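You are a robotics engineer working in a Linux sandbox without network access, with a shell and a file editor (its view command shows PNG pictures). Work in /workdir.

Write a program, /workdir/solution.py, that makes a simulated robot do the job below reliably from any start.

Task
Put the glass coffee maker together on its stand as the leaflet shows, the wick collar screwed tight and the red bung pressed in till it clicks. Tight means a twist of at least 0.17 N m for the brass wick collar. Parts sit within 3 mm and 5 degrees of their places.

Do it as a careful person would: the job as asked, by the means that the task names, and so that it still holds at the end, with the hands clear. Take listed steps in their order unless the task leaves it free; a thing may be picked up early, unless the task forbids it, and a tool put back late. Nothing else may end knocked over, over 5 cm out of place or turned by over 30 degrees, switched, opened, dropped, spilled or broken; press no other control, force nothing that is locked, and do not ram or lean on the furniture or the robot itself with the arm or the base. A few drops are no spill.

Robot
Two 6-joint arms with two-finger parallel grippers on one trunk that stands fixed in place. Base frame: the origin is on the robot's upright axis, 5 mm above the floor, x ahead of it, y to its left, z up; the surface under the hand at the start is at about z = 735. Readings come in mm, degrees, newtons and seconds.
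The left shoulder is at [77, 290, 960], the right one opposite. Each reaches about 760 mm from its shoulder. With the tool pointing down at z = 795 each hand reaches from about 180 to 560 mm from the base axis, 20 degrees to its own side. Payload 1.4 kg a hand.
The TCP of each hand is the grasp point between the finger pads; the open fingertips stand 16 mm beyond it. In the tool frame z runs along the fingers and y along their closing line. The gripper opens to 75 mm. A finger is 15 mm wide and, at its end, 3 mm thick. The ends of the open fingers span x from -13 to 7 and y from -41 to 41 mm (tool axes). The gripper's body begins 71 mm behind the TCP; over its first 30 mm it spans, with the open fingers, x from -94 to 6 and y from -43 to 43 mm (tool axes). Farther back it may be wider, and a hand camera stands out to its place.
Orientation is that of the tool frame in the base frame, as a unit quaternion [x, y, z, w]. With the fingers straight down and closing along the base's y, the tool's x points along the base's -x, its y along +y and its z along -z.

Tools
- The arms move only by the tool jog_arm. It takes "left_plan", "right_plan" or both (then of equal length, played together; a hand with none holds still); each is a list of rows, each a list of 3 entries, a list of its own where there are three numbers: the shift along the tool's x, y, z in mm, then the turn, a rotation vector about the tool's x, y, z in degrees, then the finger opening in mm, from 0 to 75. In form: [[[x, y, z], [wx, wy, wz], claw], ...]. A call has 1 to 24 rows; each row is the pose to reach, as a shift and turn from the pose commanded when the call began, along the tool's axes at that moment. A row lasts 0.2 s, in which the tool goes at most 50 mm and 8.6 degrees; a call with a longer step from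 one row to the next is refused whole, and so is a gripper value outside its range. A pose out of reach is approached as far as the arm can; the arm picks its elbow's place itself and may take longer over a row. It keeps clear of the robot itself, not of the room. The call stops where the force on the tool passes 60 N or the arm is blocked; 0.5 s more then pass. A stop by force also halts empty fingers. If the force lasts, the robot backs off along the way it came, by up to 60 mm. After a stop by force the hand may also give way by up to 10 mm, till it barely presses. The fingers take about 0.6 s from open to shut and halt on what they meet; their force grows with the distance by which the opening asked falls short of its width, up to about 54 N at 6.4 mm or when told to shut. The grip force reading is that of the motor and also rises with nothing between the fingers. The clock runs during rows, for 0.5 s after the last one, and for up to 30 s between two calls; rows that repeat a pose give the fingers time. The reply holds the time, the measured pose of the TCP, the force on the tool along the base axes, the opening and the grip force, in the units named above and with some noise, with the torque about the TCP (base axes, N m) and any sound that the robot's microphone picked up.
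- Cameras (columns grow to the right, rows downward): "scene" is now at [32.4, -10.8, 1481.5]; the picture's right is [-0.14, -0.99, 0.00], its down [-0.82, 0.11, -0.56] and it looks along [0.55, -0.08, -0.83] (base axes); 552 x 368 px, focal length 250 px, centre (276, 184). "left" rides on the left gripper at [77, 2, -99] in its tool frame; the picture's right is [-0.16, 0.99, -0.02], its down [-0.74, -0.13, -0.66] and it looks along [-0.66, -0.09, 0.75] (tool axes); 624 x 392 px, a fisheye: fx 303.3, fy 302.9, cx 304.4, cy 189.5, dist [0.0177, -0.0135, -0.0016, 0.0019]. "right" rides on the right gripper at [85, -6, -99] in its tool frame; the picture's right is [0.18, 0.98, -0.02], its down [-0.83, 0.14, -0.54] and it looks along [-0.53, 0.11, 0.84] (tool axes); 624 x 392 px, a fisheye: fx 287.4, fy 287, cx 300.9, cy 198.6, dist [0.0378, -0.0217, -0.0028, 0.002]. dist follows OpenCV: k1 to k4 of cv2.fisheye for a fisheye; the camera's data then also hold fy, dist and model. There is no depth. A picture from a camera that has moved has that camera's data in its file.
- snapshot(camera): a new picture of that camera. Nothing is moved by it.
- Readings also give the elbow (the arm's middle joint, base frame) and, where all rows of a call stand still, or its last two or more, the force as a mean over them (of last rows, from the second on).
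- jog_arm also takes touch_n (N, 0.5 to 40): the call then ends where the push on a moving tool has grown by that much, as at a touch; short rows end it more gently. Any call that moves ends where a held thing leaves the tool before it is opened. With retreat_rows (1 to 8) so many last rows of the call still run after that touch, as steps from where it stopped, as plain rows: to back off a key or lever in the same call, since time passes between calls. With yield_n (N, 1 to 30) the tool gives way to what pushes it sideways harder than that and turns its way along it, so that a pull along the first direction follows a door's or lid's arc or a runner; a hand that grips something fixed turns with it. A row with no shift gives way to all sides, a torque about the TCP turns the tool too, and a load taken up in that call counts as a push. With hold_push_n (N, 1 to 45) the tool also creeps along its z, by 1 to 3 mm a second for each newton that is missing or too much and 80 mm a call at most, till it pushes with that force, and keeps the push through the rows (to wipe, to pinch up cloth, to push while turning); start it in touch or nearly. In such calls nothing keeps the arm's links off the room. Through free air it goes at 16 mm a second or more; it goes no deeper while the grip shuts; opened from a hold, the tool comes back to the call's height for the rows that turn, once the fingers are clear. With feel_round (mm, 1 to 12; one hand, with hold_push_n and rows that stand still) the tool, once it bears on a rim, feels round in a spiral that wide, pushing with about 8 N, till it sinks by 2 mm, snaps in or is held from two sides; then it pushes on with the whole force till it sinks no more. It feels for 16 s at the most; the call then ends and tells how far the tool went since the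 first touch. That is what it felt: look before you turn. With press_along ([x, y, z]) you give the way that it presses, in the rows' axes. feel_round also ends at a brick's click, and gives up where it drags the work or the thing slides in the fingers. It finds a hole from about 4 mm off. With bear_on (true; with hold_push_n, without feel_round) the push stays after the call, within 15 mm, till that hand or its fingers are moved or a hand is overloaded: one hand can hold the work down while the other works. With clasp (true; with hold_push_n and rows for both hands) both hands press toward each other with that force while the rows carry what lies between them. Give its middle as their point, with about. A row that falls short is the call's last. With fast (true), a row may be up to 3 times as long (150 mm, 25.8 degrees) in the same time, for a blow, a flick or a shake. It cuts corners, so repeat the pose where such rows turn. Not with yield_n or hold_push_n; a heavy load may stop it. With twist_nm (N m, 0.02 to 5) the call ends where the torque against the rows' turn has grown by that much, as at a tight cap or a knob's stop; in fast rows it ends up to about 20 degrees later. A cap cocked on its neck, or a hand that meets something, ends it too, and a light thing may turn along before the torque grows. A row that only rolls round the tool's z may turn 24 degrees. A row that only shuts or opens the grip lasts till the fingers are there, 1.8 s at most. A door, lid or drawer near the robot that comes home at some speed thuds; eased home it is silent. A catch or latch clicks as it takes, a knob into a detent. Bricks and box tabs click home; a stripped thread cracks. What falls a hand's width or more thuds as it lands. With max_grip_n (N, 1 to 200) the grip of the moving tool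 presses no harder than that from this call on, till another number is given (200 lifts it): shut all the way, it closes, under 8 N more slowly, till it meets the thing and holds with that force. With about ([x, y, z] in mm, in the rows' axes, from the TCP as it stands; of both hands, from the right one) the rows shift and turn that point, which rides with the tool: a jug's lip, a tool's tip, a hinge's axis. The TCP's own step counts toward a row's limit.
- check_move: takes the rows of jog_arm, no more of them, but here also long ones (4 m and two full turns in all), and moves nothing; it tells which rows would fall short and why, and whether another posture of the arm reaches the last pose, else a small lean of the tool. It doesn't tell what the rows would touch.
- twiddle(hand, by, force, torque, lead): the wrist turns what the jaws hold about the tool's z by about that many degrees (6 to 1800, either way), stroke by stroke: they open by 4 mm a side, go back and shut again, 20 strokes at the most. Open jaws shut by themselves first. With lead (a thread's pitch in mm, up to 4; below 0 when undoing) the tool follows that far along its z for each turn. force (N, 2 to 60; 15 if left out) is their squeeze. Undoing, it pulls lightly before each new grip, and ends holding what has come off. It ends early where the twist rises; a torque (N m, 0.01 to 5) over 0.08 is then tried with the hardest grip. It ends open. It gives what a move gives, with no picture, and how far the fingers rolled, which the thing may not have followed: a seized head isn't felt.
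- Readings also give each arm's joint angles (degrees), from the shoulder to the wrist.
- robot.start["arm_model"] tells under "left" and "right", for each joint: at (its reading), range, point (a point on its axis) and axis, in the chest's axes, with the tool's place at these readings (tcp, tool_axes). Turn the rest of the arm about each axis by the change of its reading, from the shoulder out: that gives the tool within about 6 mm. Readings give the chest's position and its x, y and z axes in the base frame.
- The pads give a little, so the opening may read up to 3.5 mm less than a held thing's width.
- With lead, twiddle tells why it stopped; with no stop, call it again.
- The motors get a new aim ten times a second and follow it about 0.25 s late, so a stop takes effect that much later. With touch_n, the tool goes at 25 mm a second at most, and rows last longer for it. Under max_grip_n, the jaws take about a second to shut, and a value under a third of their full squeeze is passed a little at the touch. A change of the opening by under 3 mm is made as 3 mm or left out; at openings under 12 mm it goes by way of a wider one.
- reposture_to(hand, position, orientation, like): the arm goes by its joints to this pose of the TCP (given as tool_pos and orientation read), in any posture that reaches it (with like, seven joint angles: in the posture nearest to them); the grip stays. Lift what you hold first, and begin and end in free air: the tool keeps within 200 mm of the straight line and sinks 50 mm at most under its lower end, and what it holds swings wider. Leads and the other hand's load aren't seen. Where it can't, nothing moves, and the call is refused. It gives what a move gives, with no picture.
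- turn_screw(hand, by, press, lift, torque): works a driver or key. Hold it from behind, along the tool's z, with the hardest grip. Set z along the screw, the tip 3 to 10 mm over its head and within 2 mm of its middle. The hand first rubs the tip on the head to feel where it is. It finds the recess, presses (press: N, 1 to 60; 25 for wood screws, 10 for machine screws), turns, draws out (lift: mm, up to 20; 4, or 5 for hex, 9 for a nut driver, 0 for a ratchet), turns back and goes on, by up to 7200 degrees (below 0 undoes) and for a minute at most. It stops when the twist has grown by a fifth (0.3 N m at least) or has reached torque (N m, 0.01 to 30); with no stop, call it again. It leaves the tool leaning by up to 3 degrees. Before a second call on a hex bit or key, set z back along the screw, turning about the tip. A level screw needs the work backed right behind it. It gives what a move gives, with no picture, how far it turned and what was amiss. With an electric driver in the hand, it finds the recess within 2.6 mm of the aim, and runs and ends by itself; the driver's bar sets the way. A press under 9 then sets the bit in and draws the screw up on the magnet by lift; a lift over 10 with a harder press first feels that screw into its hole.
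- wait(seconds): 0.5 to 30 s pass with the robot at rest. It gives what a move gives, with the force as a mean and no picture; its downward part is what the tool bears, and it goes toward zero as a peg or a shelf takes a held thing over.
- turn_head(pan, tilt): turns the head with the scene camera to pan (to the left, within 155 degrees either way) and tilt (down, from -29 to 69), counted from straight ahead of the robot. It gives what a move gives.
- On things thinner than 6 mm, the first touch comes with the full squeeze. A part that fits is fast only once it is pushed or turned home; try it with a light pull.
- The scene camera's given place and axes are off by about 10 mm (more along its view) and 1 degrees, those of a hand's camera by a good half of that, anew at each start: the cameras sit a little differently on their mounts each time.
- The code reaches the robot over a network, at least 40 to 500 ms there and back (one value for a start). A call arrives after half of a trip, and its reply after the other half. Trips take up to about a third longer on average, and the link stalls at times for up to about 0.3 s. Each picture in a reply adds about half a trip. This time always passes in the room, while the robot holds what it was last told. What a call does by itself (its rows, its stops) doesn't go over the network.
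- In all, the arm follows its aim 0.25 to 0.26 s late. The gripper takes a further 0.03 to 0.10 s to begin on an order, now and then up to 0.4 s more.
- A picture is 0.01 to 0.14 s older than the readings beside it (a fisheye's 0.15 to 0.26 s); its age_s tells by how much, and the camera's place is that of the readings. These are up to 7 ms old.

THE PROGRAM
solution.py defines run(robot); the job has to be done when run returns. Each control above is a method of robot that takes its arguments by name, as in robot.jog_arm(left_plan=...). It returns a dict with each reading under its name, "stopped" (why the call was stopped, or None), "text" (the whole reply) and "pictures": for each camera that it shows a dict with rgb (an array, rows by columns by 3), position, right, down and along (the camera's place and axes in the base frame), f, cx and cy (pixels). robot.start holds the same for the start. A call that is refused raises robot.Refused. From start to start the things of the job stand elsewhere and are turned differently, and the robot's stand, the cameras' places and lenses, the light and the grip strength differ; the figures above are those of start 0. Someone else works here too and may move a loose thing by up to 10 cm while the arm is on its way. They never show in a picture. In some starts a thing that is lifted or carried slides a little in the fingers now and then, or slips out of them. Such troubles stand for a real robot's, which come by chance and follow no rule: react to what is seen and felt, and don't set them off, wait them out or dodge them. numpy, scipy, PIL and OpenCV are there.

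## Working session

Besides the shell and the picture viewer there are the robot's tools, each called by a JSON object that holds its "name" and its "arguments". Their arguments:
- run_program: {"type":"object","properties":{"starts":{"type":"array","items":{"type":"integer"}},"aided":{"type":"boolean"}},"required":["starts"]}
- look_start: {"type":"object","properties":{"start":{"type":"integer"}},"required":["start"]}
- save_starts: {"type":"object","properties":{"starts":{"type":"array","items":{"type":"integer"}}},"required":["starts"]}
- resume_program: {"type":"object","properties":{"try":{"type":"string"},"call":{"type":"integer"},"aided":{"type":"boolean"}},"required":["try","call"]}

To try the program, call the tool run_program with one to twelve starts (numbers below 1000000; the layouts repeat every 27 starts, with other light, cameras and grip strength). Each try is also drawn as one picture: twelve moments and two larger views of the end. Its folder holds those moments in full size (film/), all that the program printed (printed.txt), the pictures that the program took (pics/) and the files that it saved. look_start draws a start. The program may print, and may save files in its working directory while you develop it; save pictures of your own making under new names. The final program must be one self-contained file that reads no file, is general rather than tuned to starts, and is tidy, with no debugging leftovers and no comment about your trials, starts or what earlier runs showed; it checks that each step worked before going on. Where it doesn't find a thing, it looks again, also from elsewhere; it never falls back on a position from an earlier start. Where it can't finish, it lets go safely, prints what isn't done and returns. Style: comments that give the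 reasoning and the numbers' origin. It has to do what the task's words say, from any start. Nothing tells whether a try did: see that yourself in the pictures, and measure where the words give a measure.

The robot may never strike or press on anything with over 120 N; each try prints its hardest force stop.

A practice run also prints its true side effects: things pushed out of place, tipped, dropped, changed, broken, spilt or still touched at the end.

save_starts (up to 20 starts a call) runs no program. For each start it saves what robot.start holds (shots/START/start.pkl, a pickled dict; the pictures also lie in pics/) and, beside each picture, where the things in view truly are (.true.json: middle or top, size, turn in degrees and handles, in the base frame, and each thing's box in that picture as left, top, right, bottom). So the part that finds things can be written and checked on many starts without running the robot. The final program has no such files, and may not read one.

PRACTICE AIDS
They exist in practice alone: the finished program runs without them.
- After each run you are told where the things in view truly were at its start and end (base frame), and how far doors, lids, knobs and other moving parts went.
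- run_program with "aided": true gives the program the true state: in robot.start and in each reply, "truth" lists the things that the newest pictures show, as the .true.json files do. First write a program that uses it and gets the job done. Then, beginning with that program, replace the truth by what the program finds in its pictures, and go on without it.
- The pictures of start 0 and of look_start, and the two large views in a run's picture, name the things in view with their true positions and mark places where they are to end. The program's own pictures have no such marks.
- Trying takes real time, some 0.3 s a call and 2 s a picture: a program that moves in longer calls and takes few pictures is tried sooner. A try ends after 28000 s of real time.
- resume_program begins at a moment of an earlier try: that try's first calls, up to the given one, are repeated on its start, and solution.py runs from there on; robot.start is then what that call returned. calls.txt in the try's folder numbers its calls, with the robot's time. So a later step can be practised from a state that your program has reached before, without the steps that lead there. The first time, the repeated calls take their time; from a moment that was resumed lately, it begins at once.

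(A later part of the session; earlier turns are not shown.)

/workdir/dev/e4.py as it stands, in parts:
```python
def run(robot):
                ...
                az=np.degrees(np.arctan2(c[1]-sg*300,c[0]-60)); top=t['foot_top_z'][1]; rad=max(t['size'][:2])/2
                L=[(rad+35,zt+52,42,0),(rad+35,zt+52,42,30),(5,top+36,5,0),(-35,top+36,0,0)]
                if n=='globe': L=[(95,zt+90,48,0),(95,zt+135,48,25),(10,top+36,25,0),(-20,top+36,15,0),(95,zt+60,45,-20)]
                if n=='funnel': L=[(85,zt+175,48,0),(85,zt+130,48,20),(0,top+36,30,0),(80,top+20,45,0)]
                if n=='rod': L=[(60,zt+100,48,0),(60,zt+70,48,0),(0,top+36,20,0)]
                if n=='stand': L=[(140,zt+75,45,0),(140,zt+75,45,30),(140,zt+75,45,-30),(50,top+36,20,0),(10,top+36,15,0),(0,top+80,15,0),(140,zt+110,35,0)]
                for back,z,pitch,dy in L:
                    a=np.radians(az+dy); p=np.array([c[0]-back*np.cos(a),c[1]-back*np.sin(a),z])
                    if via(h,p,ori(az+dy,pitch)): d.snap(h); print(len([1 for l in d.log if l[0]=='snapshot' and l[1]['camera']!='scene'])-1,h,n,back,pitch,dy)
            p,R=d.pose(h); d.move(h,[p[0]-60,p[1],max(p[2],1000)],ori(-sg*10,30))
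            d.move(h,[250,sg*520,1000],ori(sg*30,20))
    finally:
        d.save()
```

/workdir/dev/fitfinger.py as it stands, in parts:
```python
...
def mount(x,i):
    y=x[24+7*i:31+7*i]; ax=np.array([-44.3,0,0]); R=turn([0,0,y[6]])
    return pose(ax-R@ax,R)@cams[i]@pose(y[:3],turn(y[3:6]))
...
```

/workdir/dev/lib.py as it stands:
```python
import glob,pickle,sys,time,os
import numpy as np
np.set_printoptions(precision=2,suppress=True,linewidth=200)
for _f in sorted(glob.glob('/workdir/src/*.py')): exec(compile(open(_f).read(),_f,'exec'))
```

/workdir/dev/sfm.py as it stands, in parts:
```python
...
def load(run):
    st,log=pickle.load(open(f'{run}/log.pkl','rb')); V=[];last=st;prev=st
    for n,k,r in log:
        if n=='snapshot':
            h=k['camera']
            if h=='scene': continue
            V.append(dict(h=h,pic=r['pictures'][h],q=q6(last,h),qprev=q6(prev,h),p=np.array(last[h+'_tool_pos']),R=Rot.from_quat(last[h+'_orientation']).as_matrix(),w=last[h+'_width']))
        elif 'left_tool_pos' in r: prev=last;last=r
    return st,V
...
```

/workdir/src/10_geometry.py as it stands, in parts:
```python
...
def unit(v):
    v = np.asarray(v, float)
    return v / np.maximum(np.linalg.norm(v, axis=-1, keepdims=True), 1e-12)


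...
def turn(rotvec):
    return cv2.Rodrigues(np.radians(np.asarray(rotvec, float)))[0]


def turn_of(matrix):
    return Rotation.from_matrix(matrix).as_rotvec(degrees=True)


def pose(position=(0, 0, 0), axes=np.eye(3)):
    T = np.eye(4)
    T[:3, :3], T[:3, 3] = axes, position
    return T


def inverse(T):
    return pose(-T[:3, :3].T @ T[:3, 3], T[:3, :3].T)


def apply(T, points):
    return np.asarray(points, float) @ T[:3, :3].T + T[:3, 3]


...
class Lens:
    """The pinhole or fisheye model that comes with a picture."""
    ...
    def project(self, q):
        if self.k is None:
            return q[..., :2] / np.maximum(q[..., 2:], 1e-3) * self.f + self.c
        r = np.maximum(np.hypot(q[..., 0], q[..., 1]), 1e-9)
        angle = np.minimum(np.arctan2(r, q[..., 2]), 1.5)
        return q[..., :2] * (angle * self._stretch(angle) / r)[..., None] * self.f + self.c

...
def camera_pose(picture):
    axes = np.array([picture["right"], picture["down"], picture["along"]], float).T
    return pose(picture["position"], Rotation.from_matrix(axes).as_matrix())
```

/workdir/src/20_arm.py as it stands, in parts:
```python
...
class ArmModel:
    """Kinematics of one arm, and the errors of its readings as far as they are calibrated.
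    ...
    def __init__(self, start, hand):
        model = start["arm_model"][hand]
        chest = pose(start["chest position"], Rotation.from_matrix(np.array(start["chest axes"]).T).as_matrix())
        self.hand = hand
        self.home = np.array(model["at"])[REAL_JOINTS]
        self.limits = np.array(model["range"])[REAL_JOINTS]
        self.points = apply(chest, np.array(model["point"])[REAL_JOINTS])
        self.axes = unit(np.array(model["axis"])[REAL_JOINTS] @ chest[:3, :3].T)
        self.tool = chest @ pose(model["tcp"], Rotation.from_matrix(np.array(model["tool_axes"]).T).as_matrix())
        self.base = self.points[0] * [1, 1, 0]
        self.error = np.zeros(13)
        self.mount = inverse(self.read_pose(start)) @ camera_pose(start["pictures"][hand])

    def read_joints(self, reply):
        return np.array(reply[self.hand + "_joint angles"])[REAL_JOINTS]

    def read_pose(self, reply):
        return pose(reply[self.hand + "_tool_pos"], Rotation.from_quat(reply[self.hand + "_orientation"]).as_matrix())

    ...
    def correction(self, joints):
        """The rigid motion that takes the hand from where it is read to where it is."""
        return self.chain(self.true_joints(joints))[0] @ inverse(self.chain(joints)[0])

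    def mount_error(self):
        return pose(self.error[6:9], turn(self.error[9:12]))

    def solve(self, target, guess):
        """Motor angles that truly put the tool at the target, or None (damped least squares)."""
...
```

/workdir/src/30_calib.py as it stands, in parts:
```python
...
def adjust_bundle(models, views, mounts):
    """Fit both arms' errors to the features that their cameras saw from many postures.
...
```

View /workdir/v/a.png

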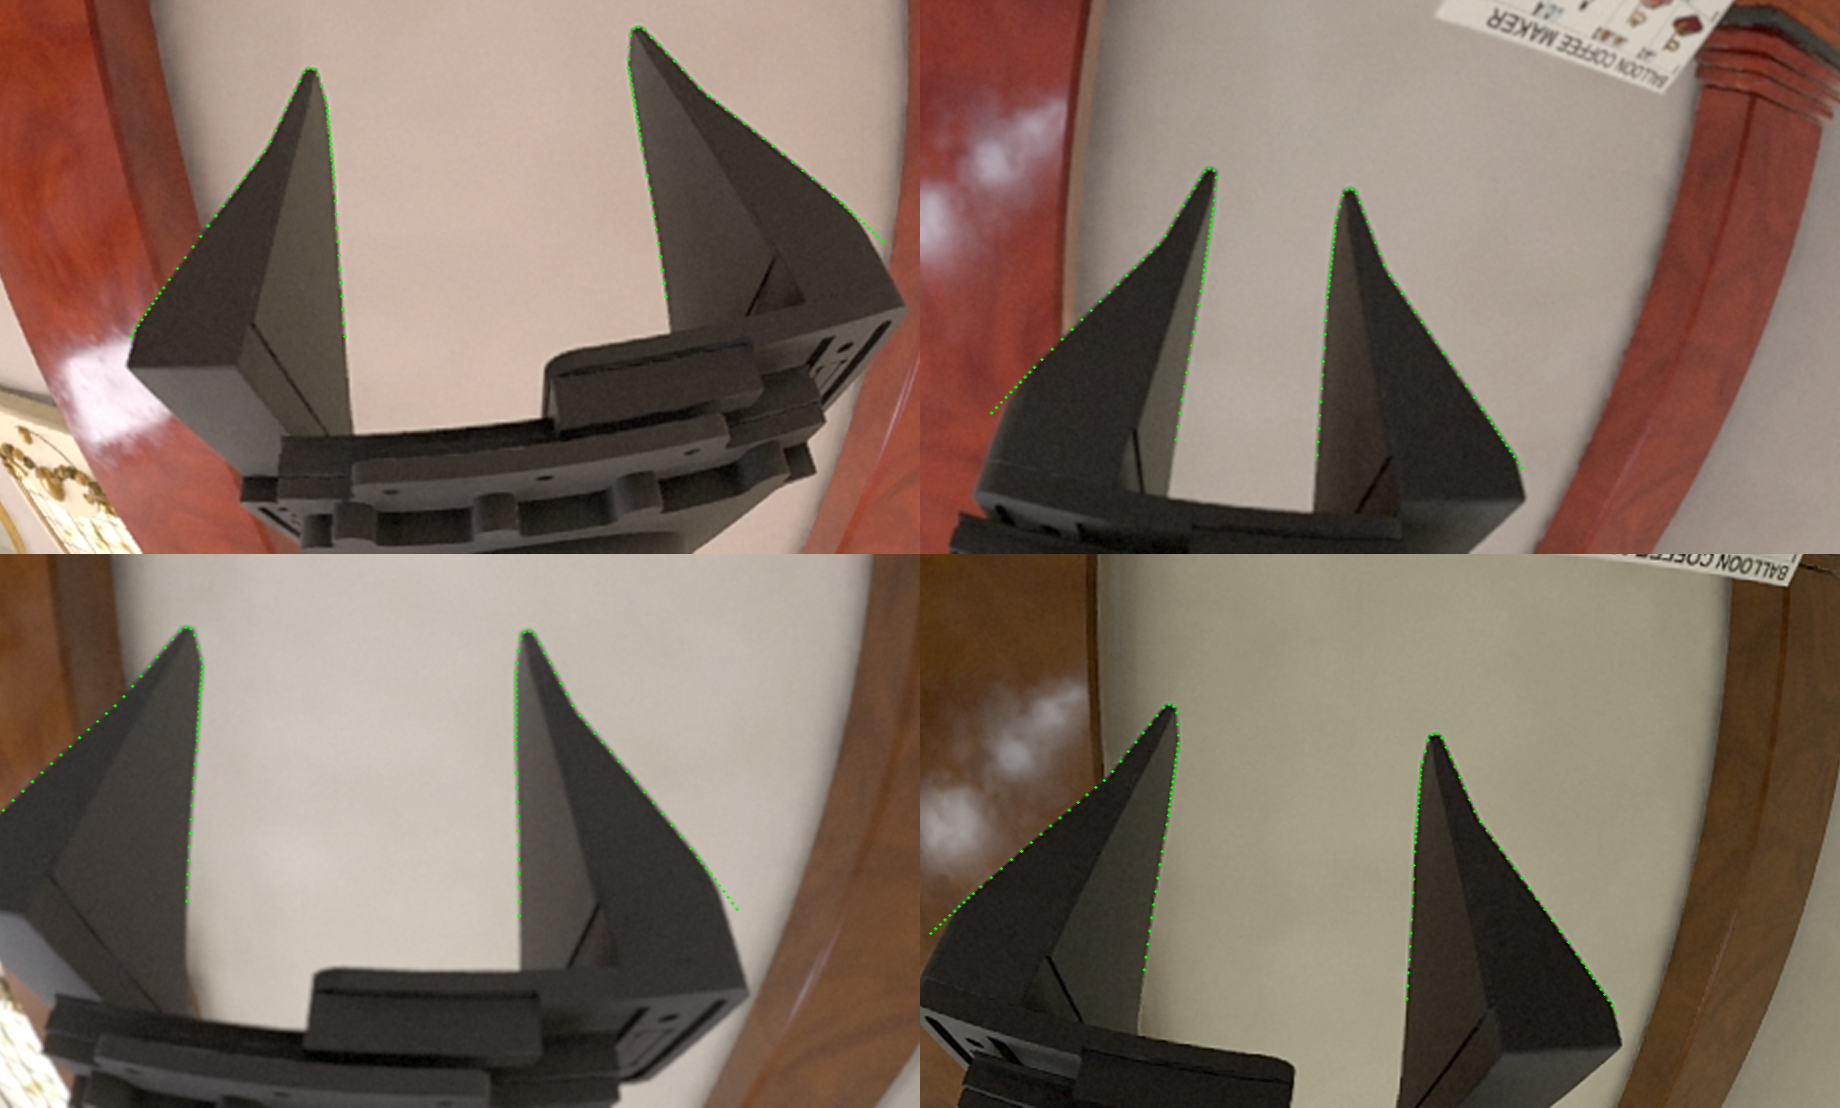

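```bash
cd /workdir; cat > src/25_view.py <<'EOF'


# ------------------------------------------------------ gripper and pictures

# Outline of a finger as the hand's camera sees it, measured from pictures at several openings:
# tool x, distance outward from the pad's face, tool z. It runs down the slanted far edge of the
# inner face, round the tip and back up the outer edge.
FINGER_OUTLINE = np.array([[-44.6, 1.9, -30.0], [-18.1, 0.15, -0.3], [-5.2, 0.15, 14.2], [5.1, 0.2, 14.2],
                           [5.7, 2.7, 14.2], [5.9, 7.6, -13.5], [6.05, 21.5, -47.1]])


def in_gripper(points, width, margin=0.0):
    """Which points (tool axes) lie in the fingers, the gripper's body or the wrist."""
    x, y, z = points[..., 0], np.abs(points[..., 1]), points[..., 2]
    far_edge = np.interp(z - margin, [-57, -44, -30, -0.3, 14.2], [-94, -66, -44.6, -18.1, -5.2])
    thickness = np.interp(z - margin, [-66, -47.1, -13.5, 14.2], [27, 21.5, 7.6, 2.7])
    splay = np.interp(z, [-66, 0], [4, 0])
    finger = ((z < 14.2 + margin) & (z > -71) & (x < 6 + margin) & (x > far_edge - margin)
              & (y > width / 2 + splay - margin) & (y < width / 2 + thickness + margin))
    body = (z < -58 + margin) & (z > -101) & (np.abs(x + 44) < 50 + margin) & (y < max(45, width / 2 + 27) + margin)
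    wrist = (z <= -101) & (z > -260) & (np.hypot(x + 44, y) < 32 + margin)
    return finger | body | wrist


def gripper_depth(lens, mount, width, shape):
    """Per pixel, the distance to the hand's own gripper: infinite where the view is free."""
    rows, columns = np.mgrid[0:shape[0]:2, 0:shape[1]:2]
    rays = (lens.rays(np.dstack([columns, rows])) @ mount[:3, :3].T).astype(np.float32)
    depth = np.full(rows.shape, np.inf, np.float32)
    # A ray can enter only through the face toward the camera (x = 6) or a finger's inner face.
    with np.errstate(divide="ignore", invalid="ignore"):
        entries = [(5.9 - mount[0, 3]) / rays[..., 0]] + [
            (np.sign(rays[..., 1]) * (width / 2 + inset) - mount[1, 3]) / rays[..., 1] for inset in (0.3, 1.2, 2.5, 4.1)]
    for t in entries + [np.full(rows.shape, d, np.float32) for d in (90, 110, 130)]:
        t = np.clip(np.nan_to_num(t), 0, 400)
        hit = in_gripper(mount[:3, 3] + t[..., None] * rays, width)
        depth[hit] = np.minimum(depth[hit], t[hit])
    return cv2.resize(cv2.erode(depth, np.ones((3, 3))), shape[::-1], interpolation=cv2.INTER_NEAREST)


class View:
    """A picture, with where its camera and both hands were when it was taken."""

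    def __init__(self, name, picture, reply, models):
        self.name, self.rgb, self.lens = name, np.ascontiguousarray(picture["rgb"]), Lens(picture)
        self.reply, self.models = reply, models
        self.T = self.read = camera_pose(picture)
        self.features = self.depth = None
        self.open = np.ones(self.rgb.shape[:2], bool)
        # The square root evens out the contrast of dark and bright things.
        self.smooth = cv2.GaussianBlur(np.sqrt(self.rgb.astype(np.float32) / 255), (0, 0), 0.7)
        self.hands = {}
        if name in models:
            self.joints = models[name].read_joints(reply)
            self.place(models[name])
            self.mask_gripper()

    def place(self, model):
        """Work out the camera's true pose anew, with the calibration as it stands."""
        self.T = model.correction(self.joints) @ self.read @ model.mount_error()
        self.hands = {}

    def mask_gripper(self):
        model = self.models[self.name]
        self.depth = gripper_depth(self.lens, model.mount @ model.mount_error(),
                                   self.reply[self.name + "_width"], self.rgb.shape[:2])
        rows, columns = np.mgrid[:self.rgb.shape[0], :self.rgb.shape[1]]
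        self.depth[np.hypot(columns - self.lens.c[0], rows - self.lens.c[1]) > 305] = 0    # the fisheye's dark corners
        self.open = np.isinf(self.depth)

    def hand(self, hand):
        """True pose of a tool at the moment of the picture."""
        if hand not in self.hands:
            model = self.models[hand]
            if hand == self.name:
                self.hands[hand] = self.T @ inverse(model.mount @ model.mount_error())
            else:
                self.hands[hand] = model.correction(model.read_joints(self.reply)) @ model.read_pose(self.reply)
        return self.hands[hand]

    def pixels(self, points):
        return self.lens.project(apply(inverse(self.T), points))

    def sees(self, points):
        """Which points lie in the picture and not behind the hand's own gripper."""
        q = apply(inverse(self.T), points)
        uv = np.round(self.lens.project(q)).astype(int)
        size = np.array(self.rgb.shape[1::-1])
        seen = (q[..., 2] > 5) & ((uv > 2) & (uv < size - 3)).all(-1)
        if self.depth is not None:
            uv = np.clip(uv, 0, size - 1)
            seen &= np.linalg.norm(q, axis=-1) < self.depth[uv[..., 1], uv[..., 0]] - 2
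        return seen


def sample(image, pixels):
    """Bilinear samples of an image at an array of pixel positions (rows by columns by 2)."""
    pixels = pixels.astype(np.float32)
    return cv2.remap(image, pixels[..., 0], pixels[..., 1], cv2.INTER_LINEAR, borderMode=cv2.BORDER_REPLICATE)


def peak(profiles):
    """Place of each row's maximum, interpolated by a parabola, and its height."""
    rows = np.arange(len(profiles))
    k = np.clip(profiles.argmax(1), 1, profiles.shape[1] - 2)
    a, b, c = profiles[rows, k - 1], profiles[rows, k], profiles[rows, k + 1]
    return k + np.clip(0.5 * (a - c) / np.minimum(a - 2 * b + c, -1e-9), -1, 1), b


def fit_mount(model, views):
    """The camera's error from the outline of the open fingers: (six values, information, share fitting).

    In the mean of many views the room blurs into a backdrop that is lighter than the fingers.
    """
    lens, width = views[0].lens, views[0].reply[model.hand + "_width"]
    image = cv2.GaussianBlur(np.mean([v.rgb.max(2) for v in views], 0).astype(np.float32), (0, 0), 0.6)
    counts = np.maximum(2, np.linalg.norm(np.diff(FINGER_OUTLINE, axis=0), axis=1) // 1.5).astype(int)
    along = np.concatenate([i + (np.arange(n) + 0.5) / n for i, n in enumerate(counts)])
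    sides = np.repeat([1, -1], len(along))

    def outline(shift):
        finger = np.stack([np.interp(along + shift, range(len(FINGER_OUTLINE)), c) for c in FINGER_OUTLINE.T], 1)
        finger[:, 1] += width / 2
        return np.vstack([finger, finger * [1, -1, 1]])

    def pixels(error, points):
        return lens.project(apply(inverse(model.mount @ pose(error[:3], turn(error[3:]))), points))

    points, ahead, spread = outline(0), outline(0.01), ERROR_SPREAD[6:12]
    fits = []
    # A camera 12 mm off moves the outline by 30 px, so the search begins from a grid of shifts.
    for start in [[x, y, 0, 0, 0, 0] for x in (-8.0, 0.0, 8.0) for y in (-8.0, 0.0, 8.0)]:
        error = np.array(start)
        for reach in (20, 16, 12, 8, 5, 3, 2, 2):
            uv = pixels(error, points)
            outward = unit(pixels(error, ahead) - uv)[:, ::-1] * [1, -1] * sides[:, None]
            steps = np.arange(-reach - 0.5, reach + 0.6, 0.5)
            line = sample(image, uv[:, None] + steps[:, None] * outward[:, None])
            place, height = peak(line[:, 2:] - line[:, :-2])
            miss = 0.5 * place - reach
            weight = (height > 4) * (uv[:, 1] < image.shape[0] - 4) / (1 + (miss / max(0.3, reach / 3)) ** 2) / 0.3 ** 2
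            J = np.stack([((pixels(error + e, points) - uv) * outward).sum(1) / 0.01 for e in 0.01 * np.eye(6)], 1)
            information = J.T @ (J * weight[:, None])
            error = error + np.linalg.solve(information + np.diag(spread ** -2), J.T @ (weight * miss) - error / spread ** 2)
        fits.append((error, information, float(np.mean((np.abs(miss) < 0.5) & (height > 4)))))
    return max(fits, key=lambda fit: fit[2])
EOF
sed -i 's/^ERROR_SPREAD.*//' /dev/null
cat > dev/vw.py <<'EOF'
exec(open('/workdir/dev/lib.py').read())
def loadv(run,E=None):
    st,log=pickle.load(open(f'{run}/log.pkl','rb')); M={h:ArmModel(st,h) for h in HANDS}; V=[];last=st
    if E is not None:
        for h in HANDS: M[h].error[:]=E[h]
    truth={}
    for t in st.get('truth') or []: truth[t['name'].split()[-1]]=t
    for n,k,r in log:
        for t in r.get('truth') or []: truth[t['name'].split()[-1]]=t
        if n=='snapshot' and k['camera']!='scene': h=k['camera'];V.append(View(h,r['pictures'][h],last,M));V[-1].truth=dict(truth)
        elif 'left_tool_pos' in r: last=r
    return st,M,V
def grid(ims,cols,out='v/a.png'):
    H=max(i.shape[0] for i in ims);W=max(i.shape[1] for i in ims);rows=-(-len(ims)//cols)
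    g=np.zeros((rows*H,cols*W,3),np.uint8)
    for k,i in enumerate(ims): g[k//cols*H:k//cols*H+i.shape[0],k%cols*W:k%cols*W+i.shape[1]]=i
    cv2.imwrite(out,g[...,::-1])
def lab(im,t):
    im=np.ascontiguousarray(im);cv2.putText(im,str(t),(24,14),0,0.5,(255,255,0),1);return im
def bright(im,g=0.7): return (255*(im/255.)**g).astype(np.uint8)
def calv(run,cal): return loadv(run,pickle.load(open(f'{cal}/cal.pkl','rb'))[0])
def plane(v,o,ex,ey,xr,yr,sc=4,tick=10,g=0.7):
    xs=np.arange(xr[0],xr[1],1/sc);ys=np.arange(yr[1],yr[0],-1/sc)
    P=np.asarray(o,float)+xs[None,:,None]*np.asarray(ex,float)+ys[:,None,None]*np.asarray(ey,float)
    uv=v.pixels(P).astype(np.float32)
    im=bright(cv2.remap(v.rgb,uv[...,0],uv[...,1],cv2.INTER_CUBIC),g).copy()
    for x in range(int(np.ceil(xr[0]/tick))*tick,int(xr[1]),tick):
        u=int(round((x-xr[0])*sc))
        for y in range(int(np.ceil(yr[0]/tick))*tick,int(yr[1]),tick):
            w=int(round((yr[1]-y)*sc)); im[max(w-1,0):w+1,max(u-1,0):u+1]=(0,255,0)
        if x%(2*tick)==0: cv2.putText(im,str(x),(u-8,im.shape[0]-3),0,0.35,(255,255,0),1)
    for y in range(int(np.ceil(yr[0]/tick))*tick,int(yr[1]),tick): cv2.putText(im,str(y),(0,int((yr[1]-y)*sc)+3),0,0.35,(255,255,0),1)
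    return im
def side(v,c,r,z0,z1,sc,tick=10):
    c=np.array(c,float);d=unit((c-v.T[:3,3])*[1,1,0]);return plane(v,c,np.cross(d,UP),UP,(-r,r),(z0,z1),sc,tick)
EOF
cat > dev/t_cal.py <<'EOF'
exec(open('/workdir/dev/vw.py').read())
ref=pickle.load(open('dev/mounts.pkl','rb'))
for i,s in enumerate((0,5)):
    st,M,V=loadv(f'runs/004_start{s}');mt={}
    for j,h in enumerate(HANDS):
        for n in (8,12,48):
            t=time.time();mt[h]=fit_mount(M[h],[v for v in V if v.name==h][:n]);print(h,n,mt[h][0],mt[h][2],np.sqrt(np.diag(np.linalg.inv(mt[h][1]))),time.time()-t)
        D=inverse(M[h].mount)@ref[2*i+j];print('   ref',D[:3,3],turn_of(D[:3,:3]))
        M[h].error[6:12]=mt[h][0]
    for v in V: v.place(M[v.name]);v.mask_gripper()
    if i==0: grid([np.where(v.open[...,None],v.rgb,v.rgb//2+np.uint8([0,60,0])) for v in (V[0],V[50])],2)
    X,n=adjust_bundle(M,V,mt);print(n)
    for h in HANDS: print(h,M[h].error)
    pickle.dump(({h:M[h].error for h in HANDS},X),open(f'runs/004_start{s}/cal.pkl','wb'))
EOF
time python3 dev/t_cal.py
```

```text
left 8 [-9.2   1.51 -6.25 -0.08  0.46 -0.32] 1.0 [0.27 0.13 0.08 0.06 0.1  0.04] 0.08488750457763672
left 12 [-9.24  1.51 -6.24 -0.08  0.47 -0.32] 1.0 [0.27 0.13 0.08 0.06 0.1  0.04] 0.10837006568908691
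left 48 [-9.18  1.49 -6.26 -0.09  0.45 -0.31] 1.0 [0.27 0.13 0.08 0.06 0.1  0.04] 0.32189369201660156
   ref [-8.95  1.46 -6.37] [-0.12  0.37 -0.32]
right 8 [-2.26  1.02  3.36 -0.41  0.13 -0.28] 1.0 [0.25 0.11 0.07 0.06 0.09 0.05] 0.08720517158508301
right 12 [-2.13  1.04  3.35 -0.41  0.08 -0.26] 1.0 [0.25 0.11 0.07 0.06 0.09 0.05] 0.10777544975280762
right 48 [-2.29  1.01  3.37 -0.43  0.14 -0.28] 1.0 [0.24 0.11 0.07 0.06 0.09 0.05] 0.3111608028411865
   ref [-1.93  0.97  3.4 ] [-0.45  0.01 -0.22]
{'left': 4406, 'right': 4639}
left [-0.96  0.07  0.09  0.09  0.04 -0.15 -9.37  1.47 -6.24 -0.12  0.53 -0.32 -0.15]
right [ 2.27 -0.37  0.22 -3.19  3.9   1.36 -2.46  0.74  3.29 -0.59  0.2  -0.34 -0.05]
left 8 [4.65 2.14 5.44 0.05 0.4  0.07] 1.0 [0.24 0.12 0.08 0.06 0.1  0.04] 0.0869293212890625
left 12 [4.54 2.1  5.39 0.03 0.44 0.06] 1.0 [0.24 0.12 0.08 0.06 0.1  0.04] 0.10825085639953613
left 48 [4.75 2.23 5.36 0.06 0.36 0.09] 1.0 [0.24 0.12 0.08 0.06 0.1  0.04] 0.3139817714691162
   ref [4.75 2.04 5.33] [-0.05  0.37  0.06]
right 8 [ 4.7  -3.5   0.67  0.39  0.31  0.04] 0.9943181818181818 [0.23 0.12 0.07 0.06 0.08 0.05] 0.08610749244689941
right 12 [ 4.65 -3.53  0.66  0.38  0.33  0.03] 0.9943181818181818 [0.23 0.12 0.07 0.06 0.08 0.05] 0.10825371742248535
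right 48 [ 4.6  -3.55  0.67  0.37  0.34  0.02] 0.9943181818181818 [0.23 0.12 0.07 0.06 0.08 0.05] 0.31116199493408203
   ref [ 4.66 -3.54  0.64] [0.37 0.34 0.07]
{'left': 4486, 'right': 2884}
left [ 0.9   0.92 -0.82 -3.26 -0.73 -0.8   5.53  2.26  5.52  0.06  0.05  0.16  0.03]
right [-1.87  0.31  0.35 -1.12 -0.73  5.42  4.99 -3.65  0.82  0.31  0.2   0.08 -0.13]sed: couldn't edit /dev/null: not a regular file

real	1m51.207s
user	3m12.161s
sys	0m2.691s
```

View /workdir/v/a.png

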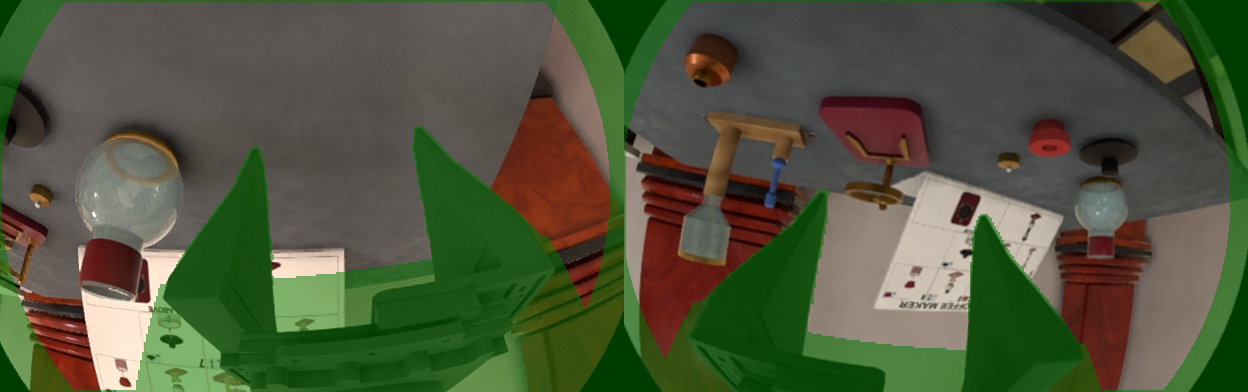

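```bash
cd /workdir; sed -i 's/rows - self.lens.c\[1\]) > 305\] = 0    # the fisheye.s dark corners/rows - self.lens.c[1]) > 1.08 * self.lens.f[0]] = 0    # dark corners/' src/25_view.py; python3 -c "
exec(open('dev/vw.py').read())
_,_,A=calv('runs/005_start0','runs/004_start0');_,_,B=calv('runs/005_start5','runs/004_start5')
def S(v,n,r,z0,z1,sc,tick=10):
    t=v.truth[n];return lab(side(v,t['centre'][:2]+[t['foot_top_z'][0]],r,z0,z1,sc,tick),'%s h%.0f d%.0f'%(n,v.T[2,3]-t['foot_top_z'][0],np.linalg.norm(v.T[:2,3]-t['centre'][:2])))
grid([S(B[27],'collar',25,-10,35,9,5),S(B[21],'burner',32,-10,48,7,5),S(A[30],'bung',28,-10,40,8,5),S(A[24],'lid',45,-25,55,5),
S(B[30],'collar',25,-15,30,9,5),S(A[39],'burner',32,-10,48,7,5),S(B[31],'bung',28,-10,40,8,5),S(B[45],'lid',45,-25,55,5)],4)
grid([S(A[19],'globe',52,-15,140,5),S(B[24],'globe',52,-15,140,5),S(A[44],'funnel',50,20,210,4),S(B[44],'rod',25,-20,110,6,5)],4,'v/b.png')
"
```

```text
(no output)
```

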